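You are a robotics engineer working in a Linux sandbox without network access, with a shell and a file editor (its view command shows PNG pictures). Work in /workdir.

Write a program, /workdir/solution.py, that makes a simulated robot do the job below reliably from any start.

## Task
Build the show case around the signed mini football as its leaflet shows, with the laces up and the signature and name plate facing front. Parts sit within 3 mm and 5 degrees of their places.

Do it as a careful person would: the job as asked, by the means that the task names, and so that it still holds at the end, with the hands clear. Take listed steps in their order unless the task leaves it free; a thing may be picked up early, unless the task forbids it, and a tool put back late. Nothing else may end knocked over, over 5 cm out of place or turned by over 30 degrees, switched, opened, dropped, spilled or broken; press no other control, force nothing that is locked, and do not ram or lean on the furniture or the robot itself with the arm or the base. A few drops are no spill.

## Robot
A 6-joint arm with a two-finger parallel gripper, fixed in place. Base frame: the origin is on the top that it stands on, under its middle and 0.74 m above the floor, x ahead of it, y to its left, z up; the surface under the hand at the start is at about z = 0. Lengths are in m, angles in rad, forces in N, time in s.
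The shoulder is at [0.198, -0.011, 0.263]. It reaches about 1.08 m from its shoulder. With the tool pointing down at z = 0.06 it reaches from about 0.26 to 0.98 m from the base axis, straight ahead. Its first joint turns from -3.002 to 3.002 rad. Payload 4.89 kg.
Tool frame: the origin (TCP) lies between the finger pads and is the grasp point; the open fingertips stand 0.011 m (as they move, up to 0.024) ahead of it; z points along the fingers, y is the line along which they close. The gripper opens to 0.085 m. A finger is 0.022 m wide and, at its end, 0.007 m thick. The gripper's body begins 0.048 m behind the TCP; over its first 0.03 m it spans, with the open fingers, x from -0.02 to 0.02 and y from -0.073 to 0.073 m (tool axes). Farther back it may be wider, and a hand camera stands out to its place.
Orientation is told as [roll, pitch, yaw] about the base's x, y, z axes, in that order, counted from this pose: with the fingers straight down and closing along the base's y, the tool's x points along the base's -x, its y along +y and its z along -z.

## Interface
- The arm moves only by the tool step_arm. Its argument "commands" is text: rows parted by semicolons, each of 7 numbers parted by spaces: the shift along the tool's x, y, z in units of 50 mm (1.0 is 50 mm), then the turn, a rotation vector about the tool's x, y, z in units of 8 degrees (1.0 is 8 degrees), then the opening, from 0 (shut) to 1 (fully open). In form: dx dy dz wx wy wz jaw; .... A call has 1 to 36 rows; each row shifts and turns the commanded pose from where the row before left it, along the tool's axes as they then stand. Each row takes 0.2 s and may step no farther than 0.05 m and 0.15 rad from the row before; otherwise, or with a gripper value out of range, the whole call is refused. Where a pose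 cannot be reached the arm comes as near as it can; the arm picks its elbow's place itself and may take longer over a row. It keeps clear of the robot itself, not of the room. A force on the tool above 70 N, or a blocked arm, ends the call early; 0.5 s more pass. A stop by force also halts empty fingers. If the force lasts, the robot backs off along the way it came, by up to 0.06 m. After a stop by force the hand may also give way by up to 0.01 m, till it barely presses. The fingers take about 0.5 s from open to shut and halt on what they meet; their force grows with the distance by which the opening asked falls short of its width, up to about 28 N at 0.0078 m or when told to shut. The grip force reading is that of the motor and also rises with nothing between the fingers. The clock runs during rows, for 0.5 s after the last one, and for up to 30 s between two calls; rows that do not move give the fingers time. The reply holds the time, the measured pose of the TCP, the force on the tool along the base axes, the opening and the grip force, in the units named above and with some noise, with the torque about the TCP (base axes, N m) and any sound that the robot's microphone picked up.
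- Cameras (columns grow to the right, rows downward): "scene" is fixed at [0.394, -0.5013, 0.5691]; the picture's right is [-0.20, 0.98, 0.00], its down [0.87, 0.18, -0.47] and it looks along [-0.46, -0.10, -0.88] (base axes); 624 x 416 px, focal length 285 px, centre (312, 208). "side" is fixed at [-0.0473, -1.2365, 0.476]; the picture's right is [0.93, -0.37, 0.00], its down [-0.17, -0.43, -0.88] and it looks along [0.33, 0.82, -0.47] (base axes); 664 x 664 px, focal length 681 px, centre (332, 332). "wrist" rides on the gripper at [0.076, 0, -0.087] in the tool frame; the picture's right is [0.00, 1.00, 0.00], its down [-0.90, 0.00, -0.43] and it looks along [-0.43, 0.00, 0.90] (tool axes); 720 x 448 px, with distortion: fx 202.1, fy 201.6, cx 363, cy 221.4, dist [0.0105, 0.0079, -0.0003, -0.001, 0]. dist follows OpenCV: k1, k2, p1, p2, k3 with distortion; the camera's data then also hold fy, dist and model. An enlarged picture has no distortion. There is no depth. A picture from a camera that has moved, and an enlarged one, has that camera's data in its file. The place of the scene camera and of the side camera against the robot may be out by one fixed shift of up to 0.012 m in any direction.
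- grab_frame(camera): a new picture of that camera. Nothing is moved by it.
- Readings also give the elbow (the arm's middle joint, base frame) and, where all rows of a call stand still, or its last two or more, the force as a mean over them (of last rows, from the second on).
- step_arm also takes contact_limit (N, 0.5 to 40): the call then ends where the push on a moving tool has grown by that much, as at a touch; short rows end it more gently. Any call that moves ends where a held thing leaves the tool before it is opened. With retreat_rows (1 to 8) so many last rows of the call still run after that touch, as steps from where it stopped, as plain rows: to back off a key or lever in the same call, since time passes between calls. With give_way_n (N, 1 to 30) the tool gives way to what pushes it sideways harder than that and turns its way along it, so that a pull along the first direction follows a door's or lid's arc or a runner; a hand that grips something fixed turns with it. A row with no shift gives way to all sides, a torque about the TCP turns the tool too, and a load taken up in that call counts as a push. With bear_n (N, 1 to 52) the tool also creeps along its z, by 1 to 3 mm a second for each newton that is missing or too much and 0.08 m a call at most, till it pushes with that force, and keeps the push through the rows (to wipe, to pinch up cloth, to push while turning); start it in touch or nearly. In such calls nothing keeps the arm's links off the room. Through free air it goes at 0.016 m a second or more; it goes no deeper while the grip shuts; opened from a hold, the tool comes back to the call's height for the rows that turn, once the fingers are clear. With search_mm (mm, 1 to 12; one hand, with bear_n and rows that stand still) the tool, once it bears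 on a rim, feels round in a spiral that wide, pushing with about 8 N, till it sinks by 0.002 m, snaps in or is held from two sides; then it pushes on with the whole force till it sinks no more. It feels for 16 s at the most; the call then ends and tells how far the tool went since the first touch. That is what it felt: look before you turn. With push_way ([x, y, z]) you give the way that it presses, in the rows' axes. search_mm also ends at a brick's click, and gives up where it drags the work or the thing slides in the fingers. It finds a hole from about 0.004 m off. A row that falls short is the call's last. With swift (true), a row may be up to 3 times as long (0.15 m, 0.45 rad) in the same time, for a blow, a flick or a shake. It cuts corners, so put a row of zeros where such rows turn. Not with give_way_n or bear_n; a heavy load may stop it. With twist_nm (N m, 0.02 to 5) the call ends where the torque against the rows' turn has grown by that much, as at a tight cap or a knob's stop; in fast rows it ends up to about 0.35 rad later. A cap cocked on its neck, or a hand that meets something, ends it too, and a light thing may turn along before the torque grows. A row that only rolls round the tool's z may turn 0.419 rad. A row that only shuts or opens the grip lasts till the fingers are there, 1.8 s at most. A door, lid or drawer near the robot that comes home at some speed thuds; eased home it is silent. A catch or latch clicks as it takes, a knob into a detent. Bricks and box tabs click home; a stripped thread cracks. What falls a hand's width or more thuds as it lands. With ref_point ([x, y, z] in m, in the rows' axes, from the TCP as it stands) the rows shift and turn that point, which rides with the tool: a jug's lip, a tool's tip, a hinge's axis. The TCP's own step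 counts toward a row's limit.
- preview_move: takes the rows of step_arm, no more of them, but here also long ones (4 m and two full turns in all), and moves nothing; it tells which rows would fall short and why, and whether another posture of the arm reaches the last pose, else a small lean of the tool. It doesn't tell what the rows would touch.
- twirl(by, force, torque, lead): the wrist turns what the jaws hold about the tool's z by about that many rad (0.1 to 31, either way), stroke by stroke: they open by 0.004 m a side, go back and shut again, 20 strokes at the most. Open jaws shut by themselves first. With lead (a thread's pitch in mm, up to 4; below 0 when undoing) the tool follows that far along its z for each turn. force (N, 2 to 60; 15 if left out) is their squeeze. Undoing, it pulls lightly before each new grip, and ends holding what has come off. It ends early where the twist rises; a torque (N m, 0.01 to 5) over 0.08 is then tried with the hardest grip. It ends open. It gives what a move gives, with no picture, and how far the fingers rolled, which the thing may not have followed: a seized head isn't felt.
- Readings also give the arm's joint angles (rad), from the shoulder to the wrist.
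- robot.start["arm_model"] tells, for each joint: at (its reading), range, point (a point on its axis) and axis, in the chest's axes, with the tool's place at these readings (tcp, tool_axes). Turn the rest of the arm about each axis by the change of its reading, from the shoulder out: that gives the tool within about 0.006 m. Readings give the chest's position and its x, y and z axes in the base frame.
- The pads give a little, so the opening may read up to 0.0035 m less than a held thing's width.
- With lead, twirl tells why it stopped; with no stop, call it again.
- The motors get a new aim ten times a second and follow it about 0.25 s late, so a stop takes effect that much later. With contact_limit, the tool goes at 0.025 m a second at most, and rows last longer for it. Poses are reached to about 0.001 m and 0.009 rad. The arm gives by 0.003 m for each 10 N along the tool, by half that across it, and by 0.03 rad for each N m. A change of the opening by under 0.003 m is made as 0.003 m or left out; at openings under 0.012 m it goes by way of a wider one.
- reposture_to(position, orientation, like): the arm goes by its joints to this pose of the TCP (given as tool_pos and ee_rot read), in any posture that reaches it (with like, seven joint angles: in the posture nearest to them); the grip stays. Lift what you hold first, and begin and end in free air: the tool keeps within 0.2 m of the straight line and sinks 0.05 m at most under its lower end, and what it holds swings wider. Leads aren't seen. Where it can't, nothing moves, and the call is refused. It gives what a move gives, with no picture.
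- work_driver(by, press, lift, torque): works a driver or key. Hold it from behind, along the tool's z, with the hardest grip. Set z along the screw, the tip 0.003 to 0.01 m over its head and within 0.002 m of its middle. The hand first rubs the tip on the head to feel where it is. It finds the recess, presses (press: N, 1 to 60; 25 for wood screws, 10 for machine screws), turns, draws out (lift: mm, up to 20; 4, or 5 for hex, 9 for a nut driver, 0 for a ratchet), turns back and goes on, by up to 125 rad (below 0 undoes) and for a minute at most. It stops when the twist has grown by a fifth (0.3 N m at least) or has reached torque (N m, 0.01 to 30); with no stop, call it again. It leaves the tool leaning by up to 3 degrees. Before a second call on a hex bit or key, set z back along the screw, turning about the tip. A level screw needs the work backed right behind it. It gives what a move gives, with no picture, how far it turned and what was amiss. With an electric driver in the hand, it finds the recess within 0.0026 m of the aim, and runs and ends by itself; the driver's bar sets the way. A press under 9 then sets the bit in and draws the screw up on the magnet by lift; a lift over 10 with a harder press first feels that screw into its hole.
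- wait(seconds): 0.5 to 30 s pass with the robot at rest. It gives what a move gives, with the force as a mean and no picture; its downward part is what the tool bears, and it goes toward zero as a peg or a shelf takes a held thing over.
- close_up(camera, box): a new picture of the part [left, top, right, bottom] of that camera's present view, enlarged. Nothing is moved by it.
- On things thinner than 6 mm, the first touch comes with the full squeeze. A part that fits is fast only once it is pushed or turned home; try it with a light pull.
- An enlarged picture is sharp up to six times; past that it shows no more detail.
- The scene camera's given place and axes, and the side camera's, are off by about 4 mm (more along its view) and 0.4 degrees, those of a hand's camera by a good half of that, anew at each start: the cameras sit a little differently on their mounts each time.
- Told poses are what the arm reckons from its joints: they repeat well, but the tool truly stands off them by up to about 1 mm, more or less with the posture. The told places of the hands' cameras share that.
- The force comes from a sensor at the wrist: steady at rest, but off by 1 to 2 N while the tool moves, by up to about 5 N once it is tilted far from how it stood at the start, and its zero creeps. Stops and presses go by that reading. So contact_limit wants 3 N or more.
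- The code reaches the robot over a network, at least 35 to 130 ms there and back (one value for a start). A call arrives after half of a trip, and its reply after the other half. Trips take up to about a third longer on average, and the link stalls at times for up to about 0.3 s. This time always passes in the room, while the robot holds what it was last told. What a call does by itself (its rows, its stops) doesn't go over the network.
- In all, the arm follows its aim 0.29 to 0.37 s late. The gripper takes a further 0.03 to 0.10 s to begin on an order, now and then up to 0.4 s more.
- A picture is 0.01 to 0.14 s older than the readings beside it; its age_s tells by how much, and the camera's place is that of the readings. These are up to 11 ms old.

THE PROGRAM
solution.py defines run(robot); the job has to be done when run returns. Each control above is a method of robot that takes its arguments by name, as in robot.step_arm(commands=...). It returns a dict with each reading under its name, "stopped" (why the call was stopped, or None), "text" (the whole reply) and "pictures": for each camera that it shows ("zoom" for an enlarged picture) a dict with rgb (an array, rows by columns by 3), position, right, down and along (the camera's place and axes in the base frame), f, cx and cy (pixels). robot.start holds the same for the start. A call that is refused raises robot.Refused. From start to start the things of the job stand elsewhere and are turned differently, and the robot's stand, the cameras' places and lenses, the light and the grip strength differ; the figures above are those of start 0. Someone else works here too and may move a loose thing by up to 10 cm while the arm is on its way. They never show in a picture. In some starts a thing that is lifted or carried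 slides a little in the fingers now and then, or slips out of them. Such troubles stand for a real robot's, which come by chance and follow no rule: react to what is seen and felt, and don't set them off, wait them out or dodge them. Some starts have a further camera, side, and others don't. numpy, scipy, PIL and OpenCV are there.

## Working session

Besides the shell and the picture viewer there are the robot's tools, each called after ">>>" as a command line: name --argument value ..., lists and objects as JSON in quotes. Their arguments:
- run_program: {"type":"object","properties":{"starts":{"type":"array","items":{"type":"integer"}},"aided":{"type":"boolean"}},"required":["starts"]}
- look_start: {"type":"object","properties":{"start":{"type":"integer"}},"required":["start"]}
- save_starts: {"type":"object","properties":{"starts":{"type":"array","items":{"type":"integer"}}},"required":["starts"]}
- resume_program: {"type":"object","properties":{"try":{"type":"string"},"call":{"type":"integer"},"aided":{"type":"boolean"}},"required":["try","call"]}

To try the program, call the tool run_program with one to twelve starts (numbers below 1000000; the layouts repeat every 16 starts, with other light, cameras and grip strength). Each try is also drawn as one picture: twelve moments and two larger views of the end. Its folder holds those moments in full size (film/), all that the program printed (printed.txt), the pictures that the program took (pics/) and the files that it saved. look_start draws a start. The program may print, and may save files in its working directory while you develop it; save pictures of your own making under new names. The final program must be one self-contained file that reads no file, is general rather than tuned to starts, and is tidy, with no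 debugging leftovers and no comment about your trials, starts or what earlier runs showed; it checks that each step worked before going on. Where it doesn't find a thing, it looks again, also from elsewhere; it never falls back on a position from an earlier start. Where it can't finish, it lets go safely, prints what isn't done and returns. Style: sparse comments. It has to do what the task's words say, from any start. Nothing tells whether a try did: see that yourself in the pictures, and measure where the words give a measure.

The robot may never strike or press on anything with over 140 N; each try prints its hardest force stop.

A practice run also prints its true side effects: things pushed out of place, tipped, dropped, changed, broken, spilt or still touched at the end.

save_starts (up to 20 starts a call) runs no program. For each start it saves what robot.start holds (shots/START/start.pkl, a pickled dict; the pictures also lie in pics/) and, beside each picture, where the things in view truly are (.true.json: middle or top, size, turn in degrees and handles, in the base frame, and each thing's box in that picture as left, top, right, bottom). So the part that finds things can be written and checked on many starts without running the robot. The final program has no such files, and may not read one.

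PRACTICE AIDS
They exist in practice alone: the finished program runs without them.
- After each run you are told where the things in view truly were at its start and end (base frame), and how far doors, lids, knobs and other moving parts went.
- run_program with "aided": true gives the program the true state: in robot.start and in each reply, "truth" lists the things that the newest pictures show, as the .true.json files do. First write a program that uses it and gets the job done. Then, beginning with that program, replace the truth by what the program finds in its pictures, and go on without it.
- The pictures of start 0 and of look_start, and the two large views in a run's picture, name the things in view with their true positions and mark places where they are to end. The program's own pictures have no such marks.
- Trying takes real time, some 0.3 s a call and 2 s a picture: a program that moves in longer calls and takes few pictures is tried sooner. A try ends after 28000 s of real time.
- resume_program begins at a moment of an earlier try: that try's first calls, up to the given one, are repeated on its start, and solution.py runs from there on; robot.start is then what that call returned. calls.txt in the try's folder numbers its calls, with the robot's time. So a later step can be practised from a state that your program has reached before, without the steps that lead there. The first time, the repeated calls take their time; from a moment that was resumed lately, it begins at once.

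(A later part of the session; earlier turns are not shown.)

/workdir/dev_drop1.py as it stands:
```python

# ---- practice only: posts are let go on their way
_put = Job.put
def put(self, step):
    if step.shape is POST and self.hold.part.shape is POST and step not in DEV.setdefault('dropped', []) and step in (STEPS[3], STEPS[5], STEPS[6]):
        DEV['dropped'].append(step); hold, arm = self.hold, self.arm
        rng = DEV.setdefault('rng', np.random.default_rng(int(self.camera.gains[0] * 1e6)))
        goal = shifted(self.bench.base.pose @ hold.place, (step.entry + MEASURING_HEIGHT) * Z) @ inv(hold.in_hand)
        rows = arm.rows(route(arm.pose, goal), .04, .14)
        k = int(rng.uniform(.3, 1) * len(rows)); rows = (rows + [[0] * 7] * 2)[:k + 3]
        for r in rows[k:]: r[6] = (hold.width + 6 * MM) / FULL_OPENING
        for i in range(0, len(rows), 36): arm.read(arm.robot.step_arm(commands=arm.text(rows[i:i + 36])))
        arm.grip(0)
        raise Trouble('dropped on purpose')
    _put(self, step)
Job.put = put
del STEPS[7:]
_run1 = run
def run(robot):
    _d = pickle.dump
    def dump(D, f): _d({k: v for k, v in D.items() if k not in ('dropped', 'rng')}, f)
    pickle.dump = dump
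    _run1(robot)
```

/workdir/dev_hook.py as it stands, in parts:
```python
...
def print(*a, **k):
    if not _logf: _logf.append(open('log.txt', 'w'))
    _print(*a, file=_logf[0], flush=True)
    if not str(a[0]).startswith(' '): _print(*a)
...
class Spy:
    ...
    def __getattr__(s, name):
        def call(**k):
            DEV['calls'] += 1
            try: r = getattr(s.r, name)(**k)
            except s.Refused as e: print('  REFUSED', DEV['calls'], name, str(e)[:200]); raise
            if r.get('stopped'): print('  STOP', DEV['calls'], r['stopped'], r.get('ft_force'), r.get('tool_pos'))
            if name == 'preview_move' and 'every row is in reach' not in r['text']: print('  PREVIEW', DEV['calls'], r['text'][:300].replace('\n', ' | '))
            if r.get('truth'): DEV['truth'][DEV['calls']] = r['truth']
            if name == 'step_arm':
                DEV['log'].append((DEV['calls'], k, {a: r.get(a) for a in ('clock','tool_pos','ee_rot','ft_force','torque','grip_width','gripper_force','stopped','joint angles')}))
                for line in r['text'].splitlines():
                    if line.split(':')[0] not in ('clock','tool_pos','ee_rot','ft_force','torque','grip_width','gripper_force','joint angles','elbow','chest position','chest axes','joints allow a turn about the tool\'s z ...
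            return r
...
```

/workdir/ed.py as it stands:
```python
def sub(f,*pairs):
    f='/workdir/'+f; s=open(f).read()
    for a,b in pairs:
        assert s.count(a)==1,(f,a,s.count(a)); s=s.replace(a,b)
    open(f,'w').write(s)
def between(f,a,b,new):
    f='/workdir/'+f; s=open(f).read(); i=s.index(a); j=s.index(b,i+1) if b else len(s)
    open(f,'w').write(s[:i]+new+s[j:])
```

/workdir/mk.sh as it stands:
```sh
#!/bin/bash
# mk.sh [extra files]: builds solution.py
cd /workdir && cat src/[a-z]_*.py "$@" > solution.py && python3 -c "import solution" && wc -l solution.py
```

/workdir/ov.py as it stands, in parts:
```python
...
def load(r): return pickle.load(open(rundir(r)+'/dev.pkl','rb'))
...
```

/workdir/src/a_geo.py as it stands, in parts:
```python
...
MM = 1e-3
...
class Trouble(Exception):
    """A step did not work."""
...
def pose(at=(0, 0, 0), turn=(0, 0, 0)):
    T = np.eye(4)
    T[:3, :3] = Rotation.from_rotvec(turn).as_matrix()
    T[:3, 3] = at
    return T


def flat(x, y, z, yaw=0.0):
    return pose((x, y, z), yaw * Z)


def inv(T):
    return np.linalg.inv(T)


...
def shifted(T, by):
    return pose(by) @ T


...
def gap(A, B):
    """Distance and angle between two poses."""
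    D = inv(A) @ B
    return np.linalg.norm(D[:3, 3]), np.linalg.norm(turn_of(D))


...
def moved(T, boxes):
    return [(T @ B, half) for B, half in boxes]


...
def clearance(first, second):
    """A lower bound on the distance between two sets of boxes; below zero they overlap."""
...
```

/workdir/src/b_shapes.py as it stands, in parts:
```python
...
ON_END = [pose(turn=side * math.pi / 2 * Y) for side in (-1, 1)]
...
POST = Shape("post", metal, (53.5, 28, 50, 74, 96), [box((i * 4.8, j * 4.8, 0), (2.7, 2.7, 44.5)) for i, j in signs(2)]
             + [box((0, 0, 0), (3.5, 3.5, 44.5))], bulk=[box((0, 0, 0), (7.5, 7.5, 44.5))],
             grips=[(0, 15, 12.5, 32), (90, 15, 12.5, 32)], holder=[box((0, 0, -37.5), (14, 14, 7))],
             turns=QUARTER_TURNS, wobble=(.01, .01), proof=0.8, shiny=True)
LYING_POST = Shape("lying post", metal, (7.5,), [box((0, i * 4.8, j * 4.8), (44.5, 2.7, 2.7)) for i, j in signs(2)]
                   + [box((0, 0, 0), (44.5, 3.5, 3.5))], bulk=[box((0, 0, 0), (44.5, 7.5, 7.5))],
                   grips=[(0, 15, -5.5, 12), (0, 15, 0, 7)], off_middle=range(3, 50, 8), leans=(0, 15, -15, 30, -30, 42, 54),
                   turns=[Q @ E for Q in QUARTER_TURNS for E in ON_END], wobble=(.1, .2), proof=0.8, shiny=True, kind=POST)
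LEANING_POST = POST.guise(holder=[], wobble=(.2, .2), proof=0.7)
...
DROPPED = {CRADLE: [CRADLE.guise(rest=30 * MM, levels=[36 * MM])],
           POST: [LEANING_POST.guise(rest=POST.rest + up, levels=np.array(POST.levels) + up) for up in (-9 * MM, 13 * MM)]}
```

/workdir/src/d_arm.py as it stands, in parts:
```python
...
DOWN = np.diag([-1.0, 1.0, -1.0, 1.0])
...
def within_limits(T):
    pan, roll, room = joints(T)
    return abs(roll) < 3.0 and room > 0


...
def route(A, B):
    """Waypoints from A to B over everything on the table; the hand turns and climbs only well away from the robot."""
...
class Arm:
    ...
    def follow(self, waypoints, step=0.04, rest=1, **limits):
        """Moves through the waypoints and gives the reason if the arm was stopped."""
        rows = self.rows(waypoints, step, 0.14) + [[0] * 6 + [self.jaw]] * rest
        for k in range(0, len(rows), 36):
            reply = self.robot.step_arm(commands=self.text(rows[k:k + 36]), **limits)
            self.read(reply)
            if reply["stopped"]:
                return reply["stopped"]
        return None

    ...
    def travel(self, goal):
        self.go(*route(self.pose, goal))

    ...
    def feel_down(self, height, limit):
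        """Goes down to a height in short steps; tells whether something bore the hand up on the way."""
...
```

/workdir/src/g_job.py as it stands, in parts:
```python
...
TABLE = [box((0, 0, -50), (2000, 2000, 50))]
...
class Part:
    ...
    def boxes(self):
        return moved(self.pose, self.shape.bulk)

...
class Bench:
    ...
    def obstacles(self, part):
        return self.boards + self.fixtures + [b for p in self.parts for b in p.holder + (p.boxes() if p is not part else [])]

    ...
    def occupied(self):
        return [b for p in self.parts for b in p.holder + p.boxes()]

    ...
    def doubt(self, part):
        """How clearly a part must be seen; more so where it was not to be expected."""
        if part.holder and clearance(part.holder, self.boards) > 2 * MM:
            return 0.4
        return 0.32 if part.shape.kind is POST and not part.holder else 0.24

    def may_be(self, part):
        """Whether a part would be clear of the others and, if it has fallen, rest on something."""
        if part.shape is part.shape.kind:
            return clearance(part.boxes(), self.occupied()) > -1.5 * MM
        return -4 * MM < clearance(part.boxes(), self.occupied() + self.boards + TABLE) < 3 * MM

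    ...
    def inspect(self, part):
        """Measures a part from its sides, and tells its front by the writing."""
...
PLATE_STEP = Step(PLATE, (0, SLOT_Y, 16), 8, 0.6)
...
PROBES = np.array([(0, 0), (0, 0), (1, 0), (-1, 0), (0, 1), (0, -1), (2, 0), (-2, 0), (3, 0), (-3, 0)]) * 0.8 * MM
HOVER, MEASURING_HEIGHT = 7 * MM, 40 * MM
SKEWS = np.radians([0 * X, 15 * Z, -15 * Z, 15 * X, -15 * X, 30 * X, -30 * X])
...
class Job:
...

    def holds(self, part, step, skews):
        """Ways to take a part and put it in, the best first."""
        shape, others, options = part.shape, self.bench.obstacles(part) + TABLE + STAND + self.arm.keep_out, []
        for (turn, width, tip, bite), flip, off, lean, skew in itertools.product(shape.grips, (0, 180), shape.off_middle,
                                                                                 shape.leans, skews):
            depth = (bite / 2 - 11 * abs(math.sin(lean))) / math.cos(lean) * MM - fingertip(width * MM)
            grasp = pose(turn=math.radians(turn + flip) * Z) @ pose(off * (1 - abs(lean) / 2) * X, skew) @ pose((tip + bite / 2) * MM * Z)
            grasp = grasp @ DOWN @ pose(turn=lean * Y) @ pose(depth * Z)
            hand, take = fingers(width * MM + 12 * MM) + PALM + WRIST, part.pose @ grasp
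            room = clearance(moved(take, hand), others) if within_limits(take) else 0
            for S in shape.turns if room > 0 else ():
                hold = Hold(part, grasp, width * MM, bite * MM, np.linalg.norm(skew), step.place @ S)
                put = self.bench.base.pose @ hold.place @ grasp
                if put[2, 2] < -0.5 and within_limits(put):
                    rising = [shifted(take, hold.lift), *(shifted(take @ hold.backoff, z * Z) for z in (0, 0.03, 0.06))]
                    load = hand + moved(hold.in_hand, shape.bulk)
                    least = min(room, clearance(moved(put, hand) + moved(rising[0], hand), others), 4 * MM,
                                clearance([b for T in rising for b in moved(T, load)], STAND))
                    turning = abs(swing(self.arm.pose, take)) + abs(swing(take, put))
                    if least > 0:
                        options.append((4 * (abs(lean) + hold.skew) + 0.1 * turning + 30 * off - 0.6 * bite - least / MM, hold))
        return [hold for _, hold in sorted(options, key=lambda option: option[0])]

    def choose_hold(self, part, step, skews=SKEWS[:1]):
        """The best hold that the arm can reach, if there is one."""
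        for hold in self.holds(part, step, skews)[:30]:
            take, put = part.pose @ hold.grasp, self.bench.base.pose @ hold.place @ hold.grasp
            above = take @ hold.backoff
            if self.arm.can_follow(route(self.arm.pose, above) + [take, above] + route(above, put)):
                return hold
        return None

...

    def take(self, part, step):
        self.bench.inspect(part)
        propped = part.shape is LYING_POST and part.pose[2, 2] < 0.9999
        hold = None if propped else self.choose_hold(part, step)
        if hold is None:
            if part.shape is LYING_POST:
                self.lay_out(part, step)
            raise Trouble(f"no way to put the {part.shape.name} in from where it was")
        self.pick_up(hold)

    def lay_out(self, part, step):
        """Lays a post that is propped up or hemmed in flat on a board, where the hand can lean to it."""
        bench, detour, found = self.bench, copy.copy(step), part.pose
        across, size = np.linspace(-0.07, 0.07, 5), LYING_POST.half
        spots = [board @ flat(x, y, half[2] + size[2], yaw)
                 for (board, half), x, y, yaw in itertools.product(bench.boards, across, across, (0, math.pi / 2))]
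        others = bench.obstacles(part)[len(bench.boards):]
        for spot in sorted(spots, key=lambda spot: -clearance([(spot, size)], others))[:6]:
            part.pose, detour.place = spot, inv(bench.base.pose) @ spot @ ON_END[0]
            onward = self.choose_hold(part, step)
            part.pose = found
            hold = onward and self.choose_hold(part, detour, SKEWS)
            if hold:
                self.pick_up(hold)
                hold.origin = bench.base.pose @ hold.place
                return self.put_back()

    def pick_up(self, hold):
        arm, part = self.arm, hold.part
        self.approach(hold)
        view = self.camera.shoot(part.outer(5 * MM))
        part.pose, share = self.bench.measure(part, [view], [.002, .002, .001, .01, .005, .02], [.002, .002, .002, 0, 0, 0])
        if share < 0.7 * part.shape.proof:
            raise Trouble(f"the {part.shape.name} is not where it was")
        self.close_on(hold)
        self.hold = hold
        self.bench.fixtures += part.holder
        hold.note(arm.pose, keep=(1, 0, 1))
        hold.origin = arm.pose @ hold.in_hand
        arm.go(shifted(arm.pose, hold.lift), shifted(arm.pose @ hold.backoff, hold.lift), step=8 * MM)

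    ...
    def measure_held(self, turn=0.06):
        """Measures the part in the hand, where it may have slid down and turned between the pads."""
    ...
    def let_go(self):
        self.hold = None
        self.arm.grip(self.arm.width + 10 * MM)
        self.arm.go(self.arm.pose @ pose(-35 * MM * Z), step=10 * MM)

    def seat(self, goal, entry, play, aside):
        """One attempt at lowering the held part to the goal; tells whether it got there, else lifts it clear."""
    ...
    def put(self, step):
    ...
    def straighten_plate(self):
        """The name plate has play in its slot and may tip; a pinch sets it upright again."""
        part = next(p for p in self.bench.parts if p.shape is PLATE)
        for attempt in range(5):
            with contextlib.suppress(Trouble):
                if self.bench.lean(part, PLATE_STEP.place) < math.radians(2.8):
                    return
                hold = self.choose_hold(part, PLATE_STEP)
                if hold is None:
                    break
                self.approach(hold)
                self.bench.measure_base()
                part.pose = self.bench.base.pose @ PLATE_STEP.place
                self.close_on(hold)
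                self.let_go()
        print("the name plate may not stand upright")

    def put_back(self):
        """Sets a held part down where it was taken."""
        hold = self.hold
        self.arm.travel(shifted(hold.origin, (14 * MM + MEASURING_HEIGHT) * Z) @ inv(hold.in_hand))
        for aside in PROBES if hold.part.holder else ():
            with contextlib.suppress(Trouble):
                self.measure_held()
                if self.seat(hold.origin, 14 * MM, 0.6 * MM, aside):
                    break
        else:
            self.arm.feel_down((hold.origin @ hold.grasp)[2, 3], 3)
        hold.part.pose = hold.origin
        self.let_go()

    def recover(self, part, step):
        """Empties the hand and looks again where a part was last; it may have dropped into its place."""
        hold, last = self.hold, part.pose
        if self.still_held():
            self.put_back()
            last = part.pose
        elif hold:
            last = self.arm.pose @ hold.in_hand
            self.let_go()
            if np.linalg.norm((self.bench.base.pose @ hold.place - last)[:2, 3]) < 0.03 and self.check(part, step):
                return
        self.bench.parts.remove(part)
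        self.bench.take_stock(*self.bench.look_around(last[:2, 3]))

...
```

```bash
cd /workdir && ls runs | tail -12; cat sm.py; d=$(ls -d runs/041* | tail -1); ls runs/041*67* | head; ./lg $(basename $(ls -d runs/041*67*)) 220 | grep -n -B12 -A8 "STOP.*force" | head -80
```

```text
037_start56
037_start58
038_start60
039_start60
040_start62
040_start63
040_start64
040_start65
041_start63
041_start66
041_start67
041_start68
from data import *
PL={}
for s in STEPS: PL.setdefault(s.shape,[]).append(s.place)
for d in sorted(glob.glob('/workdir/runs/'+sys.argv[1]),key=lambda d:(d.split('_start')[0],int(d.split('start')[1]))):
    out=[]; 
    for l in open(d+'/log.txt'):
        w=l.replace('[',' ').replace(']',' ').split()
        if not w: continue
        if w[0].startswith('fit') and w[2] in ('take','pick_up'): name=''.join(x[0] for x in w[3:w.index('by')-1]) if w[w.index('by')-2]=='pane' else w[w.index('by')-2][:4]
        if w[0]=='grip' and w[2]=='0.0': out.append(' '+name)
        if w[0]=='settle': out.append('.')
        if 'measure_held' in l and 'slid' in l:
            i=w.index('by'); v=[float(x) for x in w[i+1:i+7]]; sl=float(w[w.index('slid')+1])
            if abs(sl)>1.8 or abs(v[4])>1.5: out.append(f"({sl:.0f}"+(f"/{v[4]:.0f}d" if abs(v[4])>1.5 else '')+')')
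        if 'STOP' in l: out.append(f"[OUT z{float(w[-1])*1e3:.0f}]" if 'left the tool' in l else '[stop]')
        if l.startswith('trying again') and 'left the tool' not in l: out.append('<'+l[14:].strip()[:40]+'>')
        if l.startswith(('stopped','Traceback')): out.append(' !!'+l.strip()[:60])
    D=pickle.load(open(d+'/dev.pkl','rb')); E=[]
    for t in D.get('end',[]):
        if t['name'] in NAMES and not any(u['name']==t['name'] and math.dist(u['centre'],t['centre'])<.005 for u in E): E.append(t)
    res=''
    b=[t for t in E if NAMES[t['name']] is BASE]
    if b:
        B=flat(*b[0]['centre'],math.radians(b[0]['yaw'])); worst=[]
        for t in E:
            sh=NAMES[t['name']]
            if sh in PL:
                per=360/len(sh.turns) if sh not in (BALL,PLATE) else 360
                e=min((np.linalg.norm((B@P)[:3,3]-t['centre'])*1e3,abs((t['yaw']-math.degrees(yaw_of(B@P))+per/2)%per-per/2)) for P in PL[sh])
                worst.append((max(e[0]/3,e[1]/5,t.get('tilt',0)/5),sh.name,e,t.get('tilt',0)))
        w=max(worst); res=f"n={len(worst)} worst {w[1]} {w[2][0]:.1f}mm {w[2][1]:.0f}deg tilt {w[3]}"+(' FAIL' if w[0]>1 else '')
    print(os.path.basename(d),D['calls'],res,'\n   ',''.join(out))
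calls.txt
dev.pkl
film
film.png
log.txt
pics
printed.txt
solution.py
280- fit233 c1277 check post 0.46 by [0.2 -0.6 -3.8] [-0.1 0.1 -0.2] -> [257.7 -356.9 49.1] [-0.1 0.1 165.6]
281- fit234 c1283 check post 0.46 by [0.6 -2.5 2.4] [0.2 1. 0.2] -> [257.8 -355. 55.2] [0.2 1. 166. ]
282- search24 c1292 post [(0.27, 378, -389), (0.24, 360, -533), (0.21, 356, -477), (0.21, 248, -534), (0.16, 360, -505), (0.11, 334, -441), (0.08, 328, -500)]
283- search25 c1292 post [(0.24, 378, -391), (0.21, 249, -533), (0.2, 367, -535), (0.18, 355, -478), (0.16, 353, -504), (0.12, 334, -441), (0.11, 257, -534)]
284- search26 c1292 post [(0.22, 378, -390), (0.2, 360, -527), (0.19, 248, -534), (0.17, 354, -478), (0.14, 345, -502), (0.1, 322, -500), (0.09, 319, -328)]
285- stock c1292 at [258. -359.] [('lying post*', '[268.1 -314.7 27. ] [0. 15. 74.9]', 1)] posts 
286- fit235 c1298 inspect lying post 0.67 by [-0.3 -0.5 0.1] [0. 0. -0.7] -> [268.5 -315.1 27.1] [0. 0. 74.2] ERR [-0.5 -0.1 -0.9] yaw -15.0 tilt 75
287- fit236 c1298 inspect lying post 0.98 by [-0.5 0. 1.8] [-0.6 0.1 0. ] -> [268. -314.7 28.8] [-0.5 15.1 74.9] ERR [-1. 0.3 0.8] yaw -15.0 tilt 75
288- fit237 c1298 inspect lying post 0.64 by [-0.2 -1. -0.3] [3.5 0.2 -0.2] -> [268.7 -315.2 26.4] [26.4 15.2 74.9] ERR [-0.3 -0.2 -1.6] yaw -15.0 tilt 75
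289- fit238 c1298 inspect lying post 0.79 by [-0.3 1.4 0.5] [0.4 0.2 0. ] -> [266.6 -314.6 27. ] [-22.5 15.2 74.9] ERR [-2.4 0.4 -1. ] yaw -15.0 tilt 75
290- fit239 c1317 pick_up lying post 0.98 by [0.7 -0.4 -0.1] [0. 0. -0.] -> [268.6 -314.2 28.5] [-0.5 15.1 74.9] ERR [-0.4 0.8 0.5] yaw -15.0 tilt 75
291- grip c1319 0.0 -> 14.9 26.0 [1.2 1. 0.3] tool [270.5 -306.1 46.2] [-0.5 15. 74.8] t 1669.4
292: STOP 1363 stopped in row 1: the force on the tool passed its limit at 70 N (the readings are from after the stop); the commanded pose is now the measured one [0.4, -0.6, -0.2] [0.2519, -0.2322, 0.0368]
293- TEXT 1363 stops so far: 1, the hardest at 70 N
294- TEXT 1363 stopped in row 1: the force on the tool passed its limit at 70 N (the readings are from after the stop); the commanded pose is now the measured one
295- feel c1363 to 35.5 -> True went 52.6 [(0.6, 0.0, -1.0), (0.4, 0.1, -1.1), (0.4, -0.6, -0.2)] rel [0.7 0.1 1.1] [0.2 -0.1 -0. ]
296- TEXT 1364 stops so far: 1, the hardest at 70 N
297- grip c1364 24.9 -> 24.8 0.1 [0.6 0. -0.8] tool [252. -232.4 36.5] [0.1 -0.2 4.5] t 1722.0
298- TEXT 1365 stops so far: 1, the hardest at 70 N
299-trying again: no way to put the lying post in from where it was
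300- TEXT 1367 stops so far: 1, the hardest at 70 N
```

```bash
cd /workdir && cp -r src v8_src && cat > /tmp/e1.py <<'EOF'
import sys; sys.path.insert(0,'/workdir')
from ed import *
sub('src/g_job.py',
 ('''    def holds(self, part, step, skews):
        """Ways to take a part and put it in, the best first."""''','''    def holds(self, part, place, skews):
        """Ways to take a part and put it at a place (given from the base), the best first."""'''),
 ('np.linalg.norm(skew), step.place @ S)','np.linalg.norm(skew), place @ S)'),
 ('if put[2, 2] < -0.5 and within_limits(put):','if put[2, 2] < -0.58 and within_limits(put):'),
 ('''    def choose_hold(self, part, step, skews=SKEWS[:1]):''','''    def choose_hold(self, part, place, skews=SKEWS[:1]):'''),
 ('for hold in self.holds(part, step, skews)[:30]:','for hold in self.holds(part, place, skews)[:30]:'),
 ('''[take, above] + route(above, put)):''','''[take, above] + route(above, shifted(put, -10 * MM * Z))):'''),
 ('hold = self.choose_hold(part, PLATE_STEP)','hold = self.choose_hold(part, PLATE_STEP.place)'),
 ('''            self.arm.feel_down((hold.origin @ hold.grasp)[2, 3], 3)''','''            self.arm.feel_down((hold.origin @ inv(hold.in_hand))[2, 3] - 2 * MM, 2.5)'''),
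 ('return 0.32 if part.shape.kind is POST and not part.holder else 0.24','return 0.32 if part.shape is LYING_POST or part.shape in DROPPED[POST] else 0.24'),
 ('''        return -4 * MM < clearance(part.boxes(), self.occupied() + self.boards + TABLE) < 3 * MM''',
  '''        sunk = 15 * MM if part.shape is LEANING_POST else 4 * MM
        others = [b for p in self.parts if p is not self.base for b in p.holder + p.boxes()] + self.boards + TABLE
        room = clearance(part.boxes(), others), clearance(part.boxes(), self.base.boxes())
        return room[0] > -4 * MM and room[1] > -sunk and min(room) < 3 * MM'''),
)
between('src/g_job.py','    def take(self, part, step):','    def pick_up(self, hold):','''    def take(self, part, step):
        self.bench.inspect(part)
        if part.shape is LYING_POST:
            self.stand_up(part)
            raise Trouble("a post had fallen")
        hold = self.choose_hold(part, step.place)
        if hold is None:
            raise Trouble(f"no way to put the {part.shape.name} in from where it was")
        self.pick_up(hold)

    def stand_up(self, part):
        """Stands a fallen post on a board; if it is propped up or hemmed in, it is only laid flat there."""
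        bench, found, across = self.bench, part.pose, np.linspace(-0.07, 0.07, 5)
        spots = [board @ flat(x, y, half[2], yaw)
                 for (board, half), x, y, yaw in itertools.product(bench.boards, across, across, (0, math.pi / 2))]
        others = bench.obstacles(part)[len(bench.boards):]
        for spot in sorted(spots, key=lambda spot: -clearance(moved(spot, LYING_POST.bulk), others))[:6]:
            upright, lying = inv(bench.base.pose) @ shifted(spot, POST.half[2] * Z), shifted(spot, LYING_POST.rest * Z)
            hold = self.choose_hold(part, upright) if found[2, 2] > 0.9999 else None
            if hold is None:
                part.pose = lying
                onward = self.choose_hold(part, upright)
                part.pose = found
                hold = onward and self.choose_hold(part, inv(bench.base.pose) @ lying @ ON_END[0], SKEWS)
            if hold:
                self.pick_up(hold)
                hold.origin = bench.base.pose @ hold.place
                return self.put_back()

''')
between('src/g_job.py','    def put_back(self):','    def recover(self','''    def put_back(self):
        """Sets a held part down where it was taken."""
        arm, hold = self.arm, self.hold
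        arm.travel(shifted(hold.origin, (14 * MM + MEASURING_HEIGHT) * Z) @ inv(hold.in_hand))
        for aside in PROBES if hold.part.holder else ():
            with contextlib.suppress(Trouble):
                self.measure_held()
                if self.seat(hold.origin, 14 * MM, 0.6 * MM, aside):
                    break
        else:
            with contextlib.suppress(Trouble):
                self.measure_held()
            goal = hold.origin @ inv(hold.in_hand)
            arm.follow([shifted(goal, 15 * MM * Z)], step=5 * MM, contact_limit=4)
            arm.feel_down(goal[2, 3] - 3 * MM, 2.5)
        hold.part.pose = hold.origin
        self.let_go()

''')
EOF
python3 /tmp/e1.py; grep -n "TEXT" runs/041_start67/log.txt | sed 's/TEXT [0-9]* //' | cut -d: -f2- | cut -c1-110 | sed 's/[0-9.-]\+/N/g' | sort | uniq -c | sort -rn | head
```

```text
   1163   stops so far: N, the hardest at N N
     25   out of reach, approached as far as the arm can: row N (row N: the arm would meet the robot's body; short by 
      1   stopped in row N: the held thing left the tool; the commanded pose is now the measured one
      1   stopped in row N: the force on the tool passed its limit at N N (the readings are from after the stop); the
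      1   heard: thud
```

```bash
cd /workdir && cat > /tmp/e2.py <<'EOF'
import sys; sys.path.insert(0,'/workdir')
from ed import *
sub('src/d_arm.py',
('''            if reply["stopped"]:
                return reply["stopped"]
''','''            if reply["stopped"] or "out of reach" in reply["text"]:
                return reply["stopped"] or "out of reach"
'''))
sub('dev_hook.py',("and 'mean' not in line:","and 'mean' not in line and 'stops so far' not in line:"))
EOF
python3 /tmp/e2.py; grep -l "out of reach, app" runs/03[0-9]*/log.txt runs/04*/log.txt; ./mk.sh dev_hook.py dev_drop1.py
```

```text
runs/030_start38/log.txt
runs/037_start49/log.txt
runs/037_start54/log.txt
runs/041_start67/log.txt
1538 solution.py
```

>>> run_program --starts '[67]' --aided true

```text
start 67: the program ran to its end; ended at 435 s after 246 calls; force stops 0; side effects: none; picture: runs/042_start67/film.png
truly, at the start (base frame, m): show case base middle [0.309, -0.408, 0.011], turned 166.0 degrees; ball cradle middle [0.225, -0.257, 0.017], turned -85.0 degrees; signed mini football middle [0.356, -0.23, 0.035], turned -85.0 degrees; grooved post middle [0.225, -0.685, 0.054], turned -90.0 degrees; grooved post middle [0.225, -0.747, 0.054], turned -90.0 degrees; grooved post middle [0.325, -0.685, 0.054], turned -90.0 degrees; grooved post middle [0.325, -0.747, 0.054], turned -90.0 degrees; long clear pane middle [0.364, -0.583, 0.046], turned -90.0 degrees; short clear pane middle [0.19, -0.583, 0.046], turned -90.0 degrees; short clear pane middle [0.306, -0.583, 0.046], turned -90.0 degrees; long clear pane middle [0.248, -0.583, 0.046], turned -90.0 degrees; show case lid middle [0.222, -0.113, 0.025], turned -85.0 degrees; name plate middle [0.343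, -0.095, 0.022], turned -85.0 degrees; pane board middle [0.275, -0.645, 0.012], turned -90.0 degrees
truly, at the end (base frame, m): show case base middle [0.309, -0.408, 0.011], turned 166.0 degrees; ball cradle middle [0.307, -0.418, 0.025], turned -14.0 degrees; signed mini football middle [0.307, -0.418, 0.054], turned 166.0 degrees; grooved post middle [0.225, -0.685, 0.054], turned -90.0 degrees; grooved post middle [0.225, -0.747, 0.054], turned -90.0 degrees; grooved post middle [0.443, -0.414, 0.008], turned 170.0 degrees; grooved post middle [0.325, -0.747, 0.054], turned -90.0 degrees; long clear pane middle [0.364, -0.583, 0.046], turned -90.0 degrees; short clear pane middle [0.19, -0.583, 0.046], turned -90.0 degrees; short clear pane middle [0.306, -0.583, 0.046], turned -90.0 degrees; long clear pane middle [0.248, -0.583, 0.046], turned -90.0 degrees; show case lid middle [0.222, -0.113, 0.025], turned -85.0 degrees; name plate middle [0.324, -0.35, 0.027], turned 166.0 degrees; leaflet middle [0.557, -0.431, 0.133], turned -97.0 degrees; football board middle [0.278, -0.161, 0.009], turned -85.0 degrees; pane board middle [0.275, -0.645, 0.012], turned -90.0 degrees
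trying again: dropped on purpose
trying again: the fingers met something at the lying post
trying again: the fingers met something at the lying post
trying again: the fingers met something at the lying post
trying again: the arm did not get there (out of reach)
stopped: the arm did not get there (out of reach); not built in: post, post, post, post
```

```bash
cd /workdir && ./lg 042_start67 260 | awk '/trying again/{f=1} f' | grep -v "^ search" | cut -c1-260 | head -70; grep PREVIEW runs/042_start67/log.txt | cut -c1-250 | tail -8; grep "out of reach, app" runs/030_start38/log.txt runs/037_start49/log.txt runs/037_start54/log.txt | cut -c1-250 | head
```

```text
trying again: dropped on purpose
 grip c155 10.0 -> 9.9 0.0 [-0.1 -0.2 0.3] tool [377.8 -388.8 177. ] [-0.3 -0.1 165.7] t 242.4
 fit35 c157 measure_base base 0.86 by [0.8 -0.1 -0.3] [-0. -0. 0.1] -> [308.1 -407.5 11.2] [-0. 0. 165.7] ERR [-0.9 0.5 0.2] yaw 166.0 tilt 0
 fit36 c158 check post 0.24 by [1.4 0.1 -0.2] [-0. -0.2 0.3] -> [375.5 -388.4 52.4] [-0. -0.2 166. ]
 fit37 c164 check post 0.32 by [-0.7 0.3 0.3] [-0.1 0.1 0. ] -> [377.5 -389.2 52.9] [-0.2 0.1 165.7]
 stock c173 at [378. -389.] [('lying post*', '[443.8 -414.3 9.5] [-21.4 -0. 80.3]', 2)] posts 
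 fit38 c179 inspect lying post 0.91 by [0. 2.1 -1.6] [-0. 0. 0.] -> [441.8 -413.9 7.9] [-0. 0. 80.3] ERR [-1.2 0.1 -0.1] yaw 170.0 tilt 90
 fit39 c179 inspect lying post 0.92 by [-0.1 -1. 2.2] [-6.4 0.3 0.2] -> [444. -414.4 11.9] [-27.8 0.3 80.4] ERR [1. -0.4 3.9] yaw 170.0 tilt 90
 fit40 c179 inspect lying post 0.98 by [0. 1.5 -1.4] [-8. -0.1 0.1] -> [442.4 -414. 8.2] [-6.4 -0.1 80.4] ERR [-0.6 0. 0.2] yaw 170.0 tilt 90
 fit41 c179 inspect lying post 0.86 by [0. -1.3 -2.7] [5.9 0. 0.2] -> [446.6 -414.7 8.5] [-38.4 0.1 80.4] ERR [3.6 -0.7 0.5] yaw 170.0 tilt 90
 fit42 c182 pick_up lying post 1.00 by [-0.6 -1. -0.2] [0.5 -0.1 0.1] -> [442.7 -414.7 7.7] [0.5 -0.1 80.4] ERR [-0.3 -0.7 -0.3] yaw 170.0 tilt 90
 STOP 183 stopped in row 10: the force on the tool changed by as much as was asked; the commanded pose now lies on the row's line, as far along as the tool got [-1.0, 0.7, 0.0] [0.4345, -0.4638, 0.05]
 TEXT 183 stopped in row 10: the force on the tool changed by as much as was asked; the commanded pose now lies on the row's line, as far along as the tool got
trying again: the fingers met something at the lying post
 stock c193 at [443. -415.] [('lying post*', '[442.1 -414. 7.5] [-4.3 0.4 80.3]', 1)] posts 
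 fit43 c199 inspect lying post 0.92 by [-0. 0.5 0.8] [-0. -0. 0.] -> [441.7 -414. 8.3] [-0. -0. 80.3] ERR [-1.3 0. 0.3] yaw 170.0 tilt 90
 fit44 c199 inspect lying post 0.88 by [-0. -0. 1.1] [0.6 -0.4 -0. ] -> [442.1 -414. 8.5] [-3.7 -0. 80.3] ERR [-0.9 -0. 0.5] yaw 170.0 tilt 90
 fit45 c199 inspect lying post 0.87 by [0. -1.3 0.9] [1.5 1.6 0.2] -> [443.6 -414.2 8. ] [20.1 1.9 81. ] ERR [0.6 -0.2 -0. ] yaw 170.0 tilt 90
 fit46 c199 inspect lying post 0.86 by [-0.1 -4.1 -0.2] [-0.1 -0.8 0.8] -> [445.7 -414.7 9.2] [-27.4 0. 81.4] ERR [2.7 -0.7 1.2] yaw 170.0 tilt 90
 fit47 c202 pick_up lying post 1.00 by [-0.3 -1. -0.5] [0.6 -0. 0.1] -> [442.6 -414.4 7.8] [0.6 -0. 80.4] ERR [-0.4 -0.4 -0.2] yaw 170.0 tilt 90
 STOP 203 stopped in row 12: the force on the tool changed by as much as was asked; the commanded pose now lies on the row's line, as far along as the tool got [-0.9, 1.1, 0.2] [0.4329, -0.4663, 0.042]
 TEXT 203 stopped in row 12: the force on the tool changed by as much as was asked; the commanded pose now lies on the row's line, as far along as the tool got
trying again: the fingers met something at the lying post
 stock c213 at [443. -414.] [('lying post*', '[442. -414.1 7.4] [-4. 0.3 80.3]', 1)] posts 
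 fit48 c219 inspect lying post 0.96 by [0.1 0.3 0.7] [0. -0. 0.] -> [441.8 -414. 8. ] [0. -0. 80.3] ERR [-1.2 -0. 0. ] yaw 170.0 tilt 90
 fit49 c219 inspect lying post 0.86 by [0. -0.1 0.8] [0.3 -0.4 -0. ] -> [442.1 -414.1 8.2] [-3.7 -0. 80.3] ERR [-0.9 -0.1 0.2] yaw 170.0 tilt 90
 fit50 c219 inspect lying post 0.83 by [0.1 -1.5 2.1] [0.4 -0.3 0.1] -> [444.2 -414.4 8.9] [19.3 0. 80.3] ERR [1.2 -0.4 0.9] yaw 170.0 tilt 90
 fit51 c219 inspect lying post 0.81 by [-0. -2. -2.4] [2.4 0. -0.2] -> [444.9 -414.6 6.2] [-24.5 0.3 80.2] ERR [1.9 -0.6 -1.8] yaw 170.0 tilt 90
 fit52 c222 pick_up lying post 0.98 by [-0.1 -0.8 -0.3] [0.6 -0.1 0.1] -> [442.5 -414.3 7.7] [0.6 -0.1 80.4] ERR [-0.5 -0.3 -0.3] yaw 170.0 tilt 90
 STOP 223 stopped in row 14: the force on the tool changed by as much as was asked; the commanded pose now lies on the row's line, as far along as the tool got [-1.3, 0.1, 0.5] [0.4345, -0.4642, 0.0397]
 TEXT 223 stopped in row 14: the force on the tool changed by as much as was asked; the commanded pose now lies on the row's line, as far along as the tool got
trying again: the fingers met something at the lying post
 stock c233 at [443. -414.] [('lying post*', '[442.1 -414.2 8.3] [-4.7 -0.2 80.3]', 1)] posts 
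trying again: the arm did not get there (out of reach)
stopped: the arm did not get there (out of reach); not built in: post, post, post, post
 mount [-2. 1.5 -3.8] [0. 0.3 0.1] gains [0.96 0.93 0.98] calls 244
runs/030_start38/log.txt:  TEXT 61 out of reach, approached as far as the arm can: row 2 (row 2: the arm would meet the robot's body; short by 0.004 m and 0.0 rad)
runs/030_start38/log.txt:  TEXT 102 out of reach, approached as far as the arm can: row 1 (row 1: the arm would meet the robot's body; short by 0.036 m and 0.0 rad)
runs/037_start49/log.txt:  TEXT 281 out of reach, approached as far as the arm can: row 1 (row 1: joint 3 at its end (1 is at the shoulder); short by 0.009 m and 0.0 rad)
runs/037_start54/log.txt:  TEXT 338 out of reach, approached as far as the arm can: row 1 (row 1: joint 3 at its end (1 is at the shoulder); short by 0.023 m and 0.0 rad)
```

View /workdir/runs/042_start67/film.png

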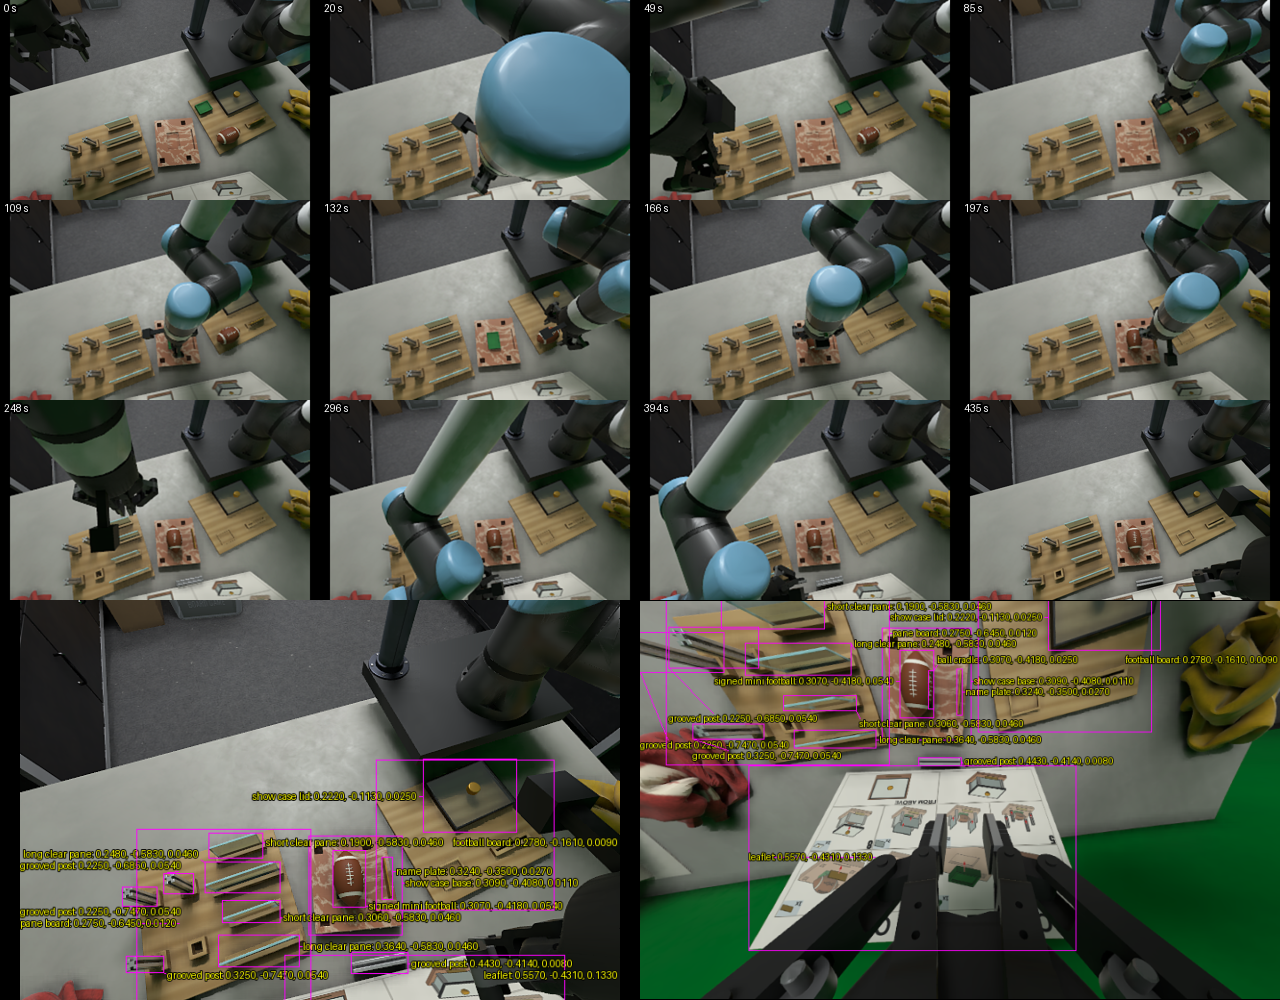

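```bash
cd /workdir && python3 - <<'EOF'
import pickle,glob,json
for r in ('042_start67','041_start67'):
    D=pickle.load(open(f'runs/{r}/dev.pkl','rb'))
    last=None
    for c,tr in sorted(D['truth'].items()):
        for t in tr:
            if t['name']=='leaflet' and (t['centre'],t['yaw'])!=last: last=(t['centre'],t['yaw']); print(r,c,{k:t[k] for k in t if k!='box'})
D=pickle.load(open(f'runs/042_start67/dev.pkl','rb'))
for c,k,r in D['log']:
    if c in (181,182,183,184,202,203,204) or c>232: print(c,{a:r[a] for a in ('tool_pos','ee_rot','joint angles','stopped')})
EOF
./lg 042_start67 260 | tail -8; tail -15 runs/042_start67/calls.txt | cut -c1-200; grep PREVIEW runs/042_start67/log.txt | tail -5 | cut -c1-300
```

```text
042_start67 7 {'name': 'leaflet', 'centre': [0.547, -0.432, 0.133], 'size': [0.42, 0.193, 0.265], 'yaw': -99.0, 'tilt': 0, 'foot_top_z': [0.0, 0.265]}
042_start67 183 {'name': 'leaflet', 'centre': [0.552, -0.431, 0.133], 'size': [0.42, 0.193, 0.265], 'yaw': -98.0, 'tilt': 0, 'foot_top_z': [0.0, 0.265]}
042_start67 203 {'name': 'leaflet', 'centre': [0.554, -0.431, 0.133], 'size': [0.42, 0.193, 0.265], 'yaw': -98.0, 'tilt': 0, 'foot_top_z': [0.0, 0.265]}
042_start67 223 {'name': 'leaflet', 'centre': [0.557, -0.431, 0.133], 'size': [0.42, 0.193, 0.265], 'yaw': -97.0, 'tilt': 0, 'foot_top_z': [0.0, 0.265]}
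041_start67 7 {'name': 'leaflet', 'centre': [0.547, -0.432, 0.133], 'size': [0.42, 0.193, 0.265], 'yaw': -99.0, 'tilt': 0, 'foot_top_z': [0.0, 0.265]}
181 {'tool_pos': [0.4291, -0.4891, 0.0797], 'ee_rot': [0.002, 0.735, -1.737], 'joint angles': [-1.269, 0.852, 0.0, 1.318, 1.491, 1.264, 0.358], 'stopped': None}
183 {'tool_pos': [0.4345, -0.4638, 0.05], 'ee_rot': [-0.003, 0.733, -1.742], 'joint angles': [-1.251, 0.855, 0.0, 1.405, 1.587, 1.253, 0.377], 'stopped': "stopped in row 10: the force on the tool changed by as much as was asked; the commanded pose now lies on the row's line, as far along as the tool got"}
184 {'tool_pos': [0.4264, -0.5112, 0.103], 'ee_rot': [0.0, 0.733, -1.74], 'joint angles': [-1.283, 0.859, 0.0, 1.234, 1.414, 1.271, 0.353], 'stopped': None}
203 {'tool_pos': [0.4329, -0.4663, 0.042], 'ee_rot': [0.0, 0.733, -1.738], 'joint angles': [-1.255, 0.869, 0.0, 1.401, 1.599, 1.253, 0.372], 'stopped': "stopped in row 12: the force on the tool changed by as much as was asked; the commanded pose now lies on the row's line, as far along as the tool got"}
204 {'tool_pos': [0.4261, -0.5129, 0.0942], 'ee_rot': [-0.012, 0.735, -1.747], 'joint angles': [-1.281, 0.876, 0.0, 1.223, 1.415, 1.276, 0.354], 'stopped': None}
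235 {'tool_pos': [0.6449, -0.3841, 0.3017], 'ee_rot': [-0.016, -0.023, 0.858], 'joint angles': [-0.782, 0.496, 0.0, 1.319, 1.829, 1.548, -1.639], 'stopped': None}
238 {'tool_pos': [0.3365, -0.3358, 0.313], 'ee_rot': [0.019, 0.025, 0.88], 'joint angles': [-1.176, -0.124, 0.0, 2.032, 1.902, 1.6, -2.058], 'stopped': None}
240 {'tool_pos': [0.6371, -0.3931, 0.3072], 'ee_rot': [-0.045, 0.007, 1.667], 'joint angles': [-0.803, 0.478, 0.0, 1.339, 1.85, 1.539, -2.468], 'stopped': None}
243 {'tool_pos': [0.4427, -0.3615, 0.3086], 'ee_rot': [-0.007, 0.044, -0.168], 'joint angles': [-0.997, 0.113, 0.0, 1.801, 1.892, 1.607, -0.829], 'stopped': None}
244 {'tool_pos': [0.4428, -0.3615, 0.3086], 'ee_rot': [-0.007, 0.044, -0.168], 'joint angles': [-0.997, 0.113, 0.0, 1.801, 1.892, 1.607, -0.829], 'stopped': None}
trying again: the fingers met something at the lying post
 search18 c233 post [(0.12, 369, -509), (0.11, 341, -411), (0.1, 308, -550), (0.1, 347, -344), (0.1, 316, -543), (0.09, 370, -346), (0.07, 268, -315)]
 search19 c233 post [(0.13, 373, -387), (0.12, 342, -408), (0.12, 362, -507), (0.1, 347, -343), (0.09, 302, -551), (0.09, 353, -479), (0.08, 371, -341)]
 search20 c233 post [(0.15, 609, -239), (0.13, 369, -507), (0.1, 347, -403), (0.09, 309, -549), (0.09, 363, -346), (0.08, 380, -350), (0.07, 268, -316)]
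 stock c233 at [443. -414.] [('lying post*', '[442.1 -414.2 8.3] [-4.7 -0.2 80.3]', 1)] posts 
trying again: the arm did not get there (out of reach)
stopped: the arm did not get there (out of reach); not built in: post, post, post, post
 mount [-2. 1.5 -3.8] [0. 0.3 0.1] gains [0.96 0.93 0.98] calls 244
232 405.5 s step_arm
233 405.6 s close_up
234 419.9 s preview_move
235 422.3 s step_arm
236 422.4 s close_up
237 422.6 s preview_move
238 425.7 s step_arm
239 425.9 s preview_move
240 428.9 s step_arm
241 429.0 s close_up
242 429.2 s preview_move
243 433.4 s step_arm
244 434.6 s step_arm
245 434.7 s grab_frame
246 434.8 s grab_frame
```

```bash
cd /workdir && python3 - <<'EOF'
from data import *
D=pickle.load(open(f'runs/042_start67/dev.pkl','rb'))
prev=None
for c,k,r in D['log']:
    T=pose(r["tool_pos"], Rotation.from_euler("xyz", r["ee_rot"]).as_rotvec()) @ DOWN
    if prev is not None and (c>160 or c<40):
        G=prev.copy(); n=0
        for row in k['commands'].split(';'):
            v=np.array(row.split(),float); G=G@pose(v[:3]*.05,v[3:6]*math.radians(8)); n+=1
        d,a=gap(G,T)
        print(c,n,'err %.1f mm %.3f'%(d*1e3,a),r['tool_pos'],r['ee_rot'],r['ft_force'],r['joint angles'][-1],r['clock'])
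    prev=T
EOF
```

```text
4 11 err 0.9 mm 0.005 [0.2852, -0.771, 0.3881] [0.004, -0.002, 0.887] [0.7, -0.6, -0.4] -2.34 4.9
7 8 err 1.0 mm 0.008 [0.3001, -0.5633, 0.3874] [-0.003, 0.007, 1.407] [-0.3, -0.3, -0.6] -2.796 7.6
10 19 err 1.7 mm 0.007 [0.2877, -0.1817, 0.3895] [0.002, 0.002, -0.419] [0.4, 0.5, 0.8] -0.731 12.5
13 13 err 1.1 mm 0.003 [0.3619, -0.3508, 0.2129] [0.002, 0.002, -0.419] [1.2, -0.1, 0.9] -0.735 16.7
16 11 err 0.9 mm 0.008 [0.3738, -0.4543, 0.2137] [0.001, 0.0, 0.62] [0.5, 0.2, 0.2] -1.831 20.2
19 11 err 0.8 mm 0.004 [0.2521, -0.3901, 0.1323] [-0.002, 0.002, 1.408] [0.5, 0.2, -0.2] -2.836 23.8
22 36 err 0.2 mm 0.003 [0.3103, -0.3323, 0.2132] [0.0, -0.002, 3.133] [1.4, -0.6, 0.5] 1.897 32.3
23 5 err 0.3 mm 0.005 [0.3156, -0.3273, 0.2131] [0.0, -0.002, 2.714] [0.8, -0.4, 0.1] 2.334 34.1
26 11 err 0.9 mm 0.005 [0.322, -0.4657, 0.1335] [0.0, 0.0, -2.779] [1.0, 0.0, 1.1] 1.468 37.5
29 18 err 1.0 mm 0.005 [0.2546, -0.4371, 0.1324] [0.002, 0.004, -1.211] [1.9, 0.5, 0.1] -0.223 42.4
32 26 err 1.3 mm 0.005 [0.2994, -0.6079, 0.3037] [0.0, 0.003, 1.403] [0.5, 0.1, 0.4] -2.805 49.5
35 18 err 2.2 mm 0.008 [0.3018, -0.1083, 0.3012] [-0.004, 0.005, 1.669] [0.8, -0.7, -0.4] -2.62 54.2
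38 6 err 0.8 mm 0.004 [0.3776, -0.1692, 0.3025] [0.002, 0.004, 1.669] [0.1, 0.1, -1.0] -2.536 75.4
163 11 err 1.2 mm 0.003 [0.3444, -0.215, 0.3029] [0.002, 0.002, 2.892] [1.2, 0.0, 0.6] 2.36 251.1
166 8 err 1.3 mm 0.008 [0.4359, -0.3431, 0.3019] [0.002, -0.007, 2.632] [0.0, 0.4, -0.1] 2.648 253.9
169 20 err 0.9 mm 0.008 [0.3214, -0.3965, 0.3034] [0.007, 0.001, -1.299] [0.8, 0.1, -0.6] 0.019 259.0
172 20 err 1.1 mm 0.003 [0.4182, -0.4562, 0.3035] [0.002, 0.002, 1.056] [0.4, 0.6, 0.0] -2.194 264.1
175 8 err 0.5 mm 0.003 [0.3242, -0.3217, 0.3027] [0.0, 0.002, 1.058] [0.8, 0.1, 0.1] -2.267 280.9
178 11 err 0.5 mm 0.002 [0.6389, -0.376, 0.3029] [0.0, 0.002, 1.058] [0.0, 0.8, 0.1] -1.827 284.2
181 34 err 0.4 mm 0.003 [0.4291, -0.4891, 0.0797] [0.002, 0.735, -1.737] [-1.4, 0.1, -0.4] 0.358 292.9
183 16 err 30.1 mm 0.007 [0.4345, -0.4638, 0.05] [-0.003, 0.733, -1.742] [-1.0, 0.7, 0.0] 0.377 295.7
184 10 err 1.6 mm 0.002 [0.4264, -0.5112, 0.103] [0.0, 0.733, -1.74] [-0.1, 0.8, -0.4] 0.353 298.6
186 15 err 1.0 mm 0.005 [0.5242, -0.4548, 0.303] [0.0, 0.0, -1.745] [0.1, 0.3, -0.1] 0.763 302.6
189 11 err 1.1 mm 0.011 [0.4235, -0.4006, 0.3032] [-0.004, 0.007, -0.691] [0.1, 0.0, 0.2] -0.389 305.9
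192 15 err 1.2 mm 0.009 [0.4744, -0.4543, 0.3035] [0.0, -0.004, 0.872] [0.3, -0.3, -0.4] -1.925 310.0
195 8 err 0.9 mm 0.007 [0.6319, -0.372, 0.3029] [-0.005, 0.002, 1.138] [-0.3, 0.7, 0.7] -1.913 327.3
198 11 err 1.2 mm 0.002 [0.3162, -0.3192, 0.3041] [0.0, 0.002, 1.138] [1.2, 0.9, 0.3] -2.367 330.6
201 35 err 0.6 mm 0.006 [0.4274, -0.499, 0.08] [-0.004, 0.737, -1.738] [-1.4, 0.6, 0.5] 0.354 339.8
203 16 err 19.2 mm 0.010 [0.4329, -0.4663, 0.042] [0.0, 0.733, -1.738] [-0.9, 1.1, 0.2] 0.372 343.1
204 9 err 1.1 mm 0.009 [0.4261, -0.5129, 0.0942] [-0.012, 0.735, -1.747] [-1.2, 1.4, -0.3] 0.354 345.7
206 15 err 0.5 mm 0.003 [0.5225, -0.4543, 0.3031] [0.002, -0.002, -1.744] [0.1, 0.4, 0.3] 0.759 349.7
209 10 err 0.5 mm 0.001 [0.4232, -0.3991, 0.3027] [0.0, 0.0, -0.698] [0.8, 0.0, 0.3] -0.386 352.8
212 15 err 0.6 mm 0.003 [0.4747, -0.4556, 0.3035] [0.002, 0.002, 0.872] [0.2, 0.0, -0.5] -1.923 356.9
215 8 err 0.4 mm 0.004 [0.6323, -0.3732, 0.3031] [0.002, -0.003, 1.134] [-0.1, -0.7, -0.2] -1.909 375.5
218 10 err 0.7 mm 0.004 [0.3167, -0.319, 0.3024] [-0.003, 0.002, 1.134] [0.7, -0.2, -0.3] -2.361 378.6
221 35 err 0.2 mm 0.005 [0.4274, -0.4994, 0.08] [-0.002, 0.737, -1.739] [-1.1, 0.6, 0.4] 0.354 387.7
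223 17 err 16.1 mm 0.009 [0.4345, -0.4642, 0.0397] [-0.004, 0.73, -1.74] [-1.3, 0.1, 0.5] 0.379 391.3
224 10 err 1.2 mm 0.000 [0.4269, -0.5105, 0.093] [-0.004, 0.73, -1.74] [-0.9, 1.2, 0.3] 0.354 394.1
226 15 err 0.6 mm 0.003 [0.5235, -0.4546, 0.3026] [0.0, 0.002, -1.74] [0.3, -0.6, -0.6] 0.756 398.1
229 15 err 0.8 mm 0.004 [0.4407, -0.3641, 0.3032] [-0.003, 0.002, -0.171] [0.7, -0.1, 0.3] -0.848 402.2
232 11 err 0.4 mm 0.003 [0.4739, -0.4551, 0.3034] [-0.002, 0.0, 0.878] [0.0, -0.4, 0.1] -1.932 405.5
235 8 err 4.0 mm 0.035 [0.6449, -0.3841, 0.3017] [-0.016, -0.023, 0.858] [-15.9, -0.2, -1.9] -1.639 422.3
238 11 err 11.5 mm 0.038 [0.3365, -0.3358, 0.313] [0.019, 0.025, 0.88] [0.8, 0.0, 0.2] -2.058 425.7
240 11 err 4.7 mm 0.046 [0.6371, -0.3931, 0.3072] [-0.045, 0.007, 1.667] [-14.0, 0.8, 7.3] -2.468 428.9
243 17 err 6.4 mm 0.045 [0.4427, -0.3615, 0.3086] [-0.007, 0.044, -0.168] [0.1, -0.3, 0.0] -0.829 433.4
244 2 err 0.1 mm 0.000 [0.4428, -0.3615, 0.3086] [-0.007, 0.044, -0.168] [-0.1, 0.1, -0.3] -0.829 434.6
```

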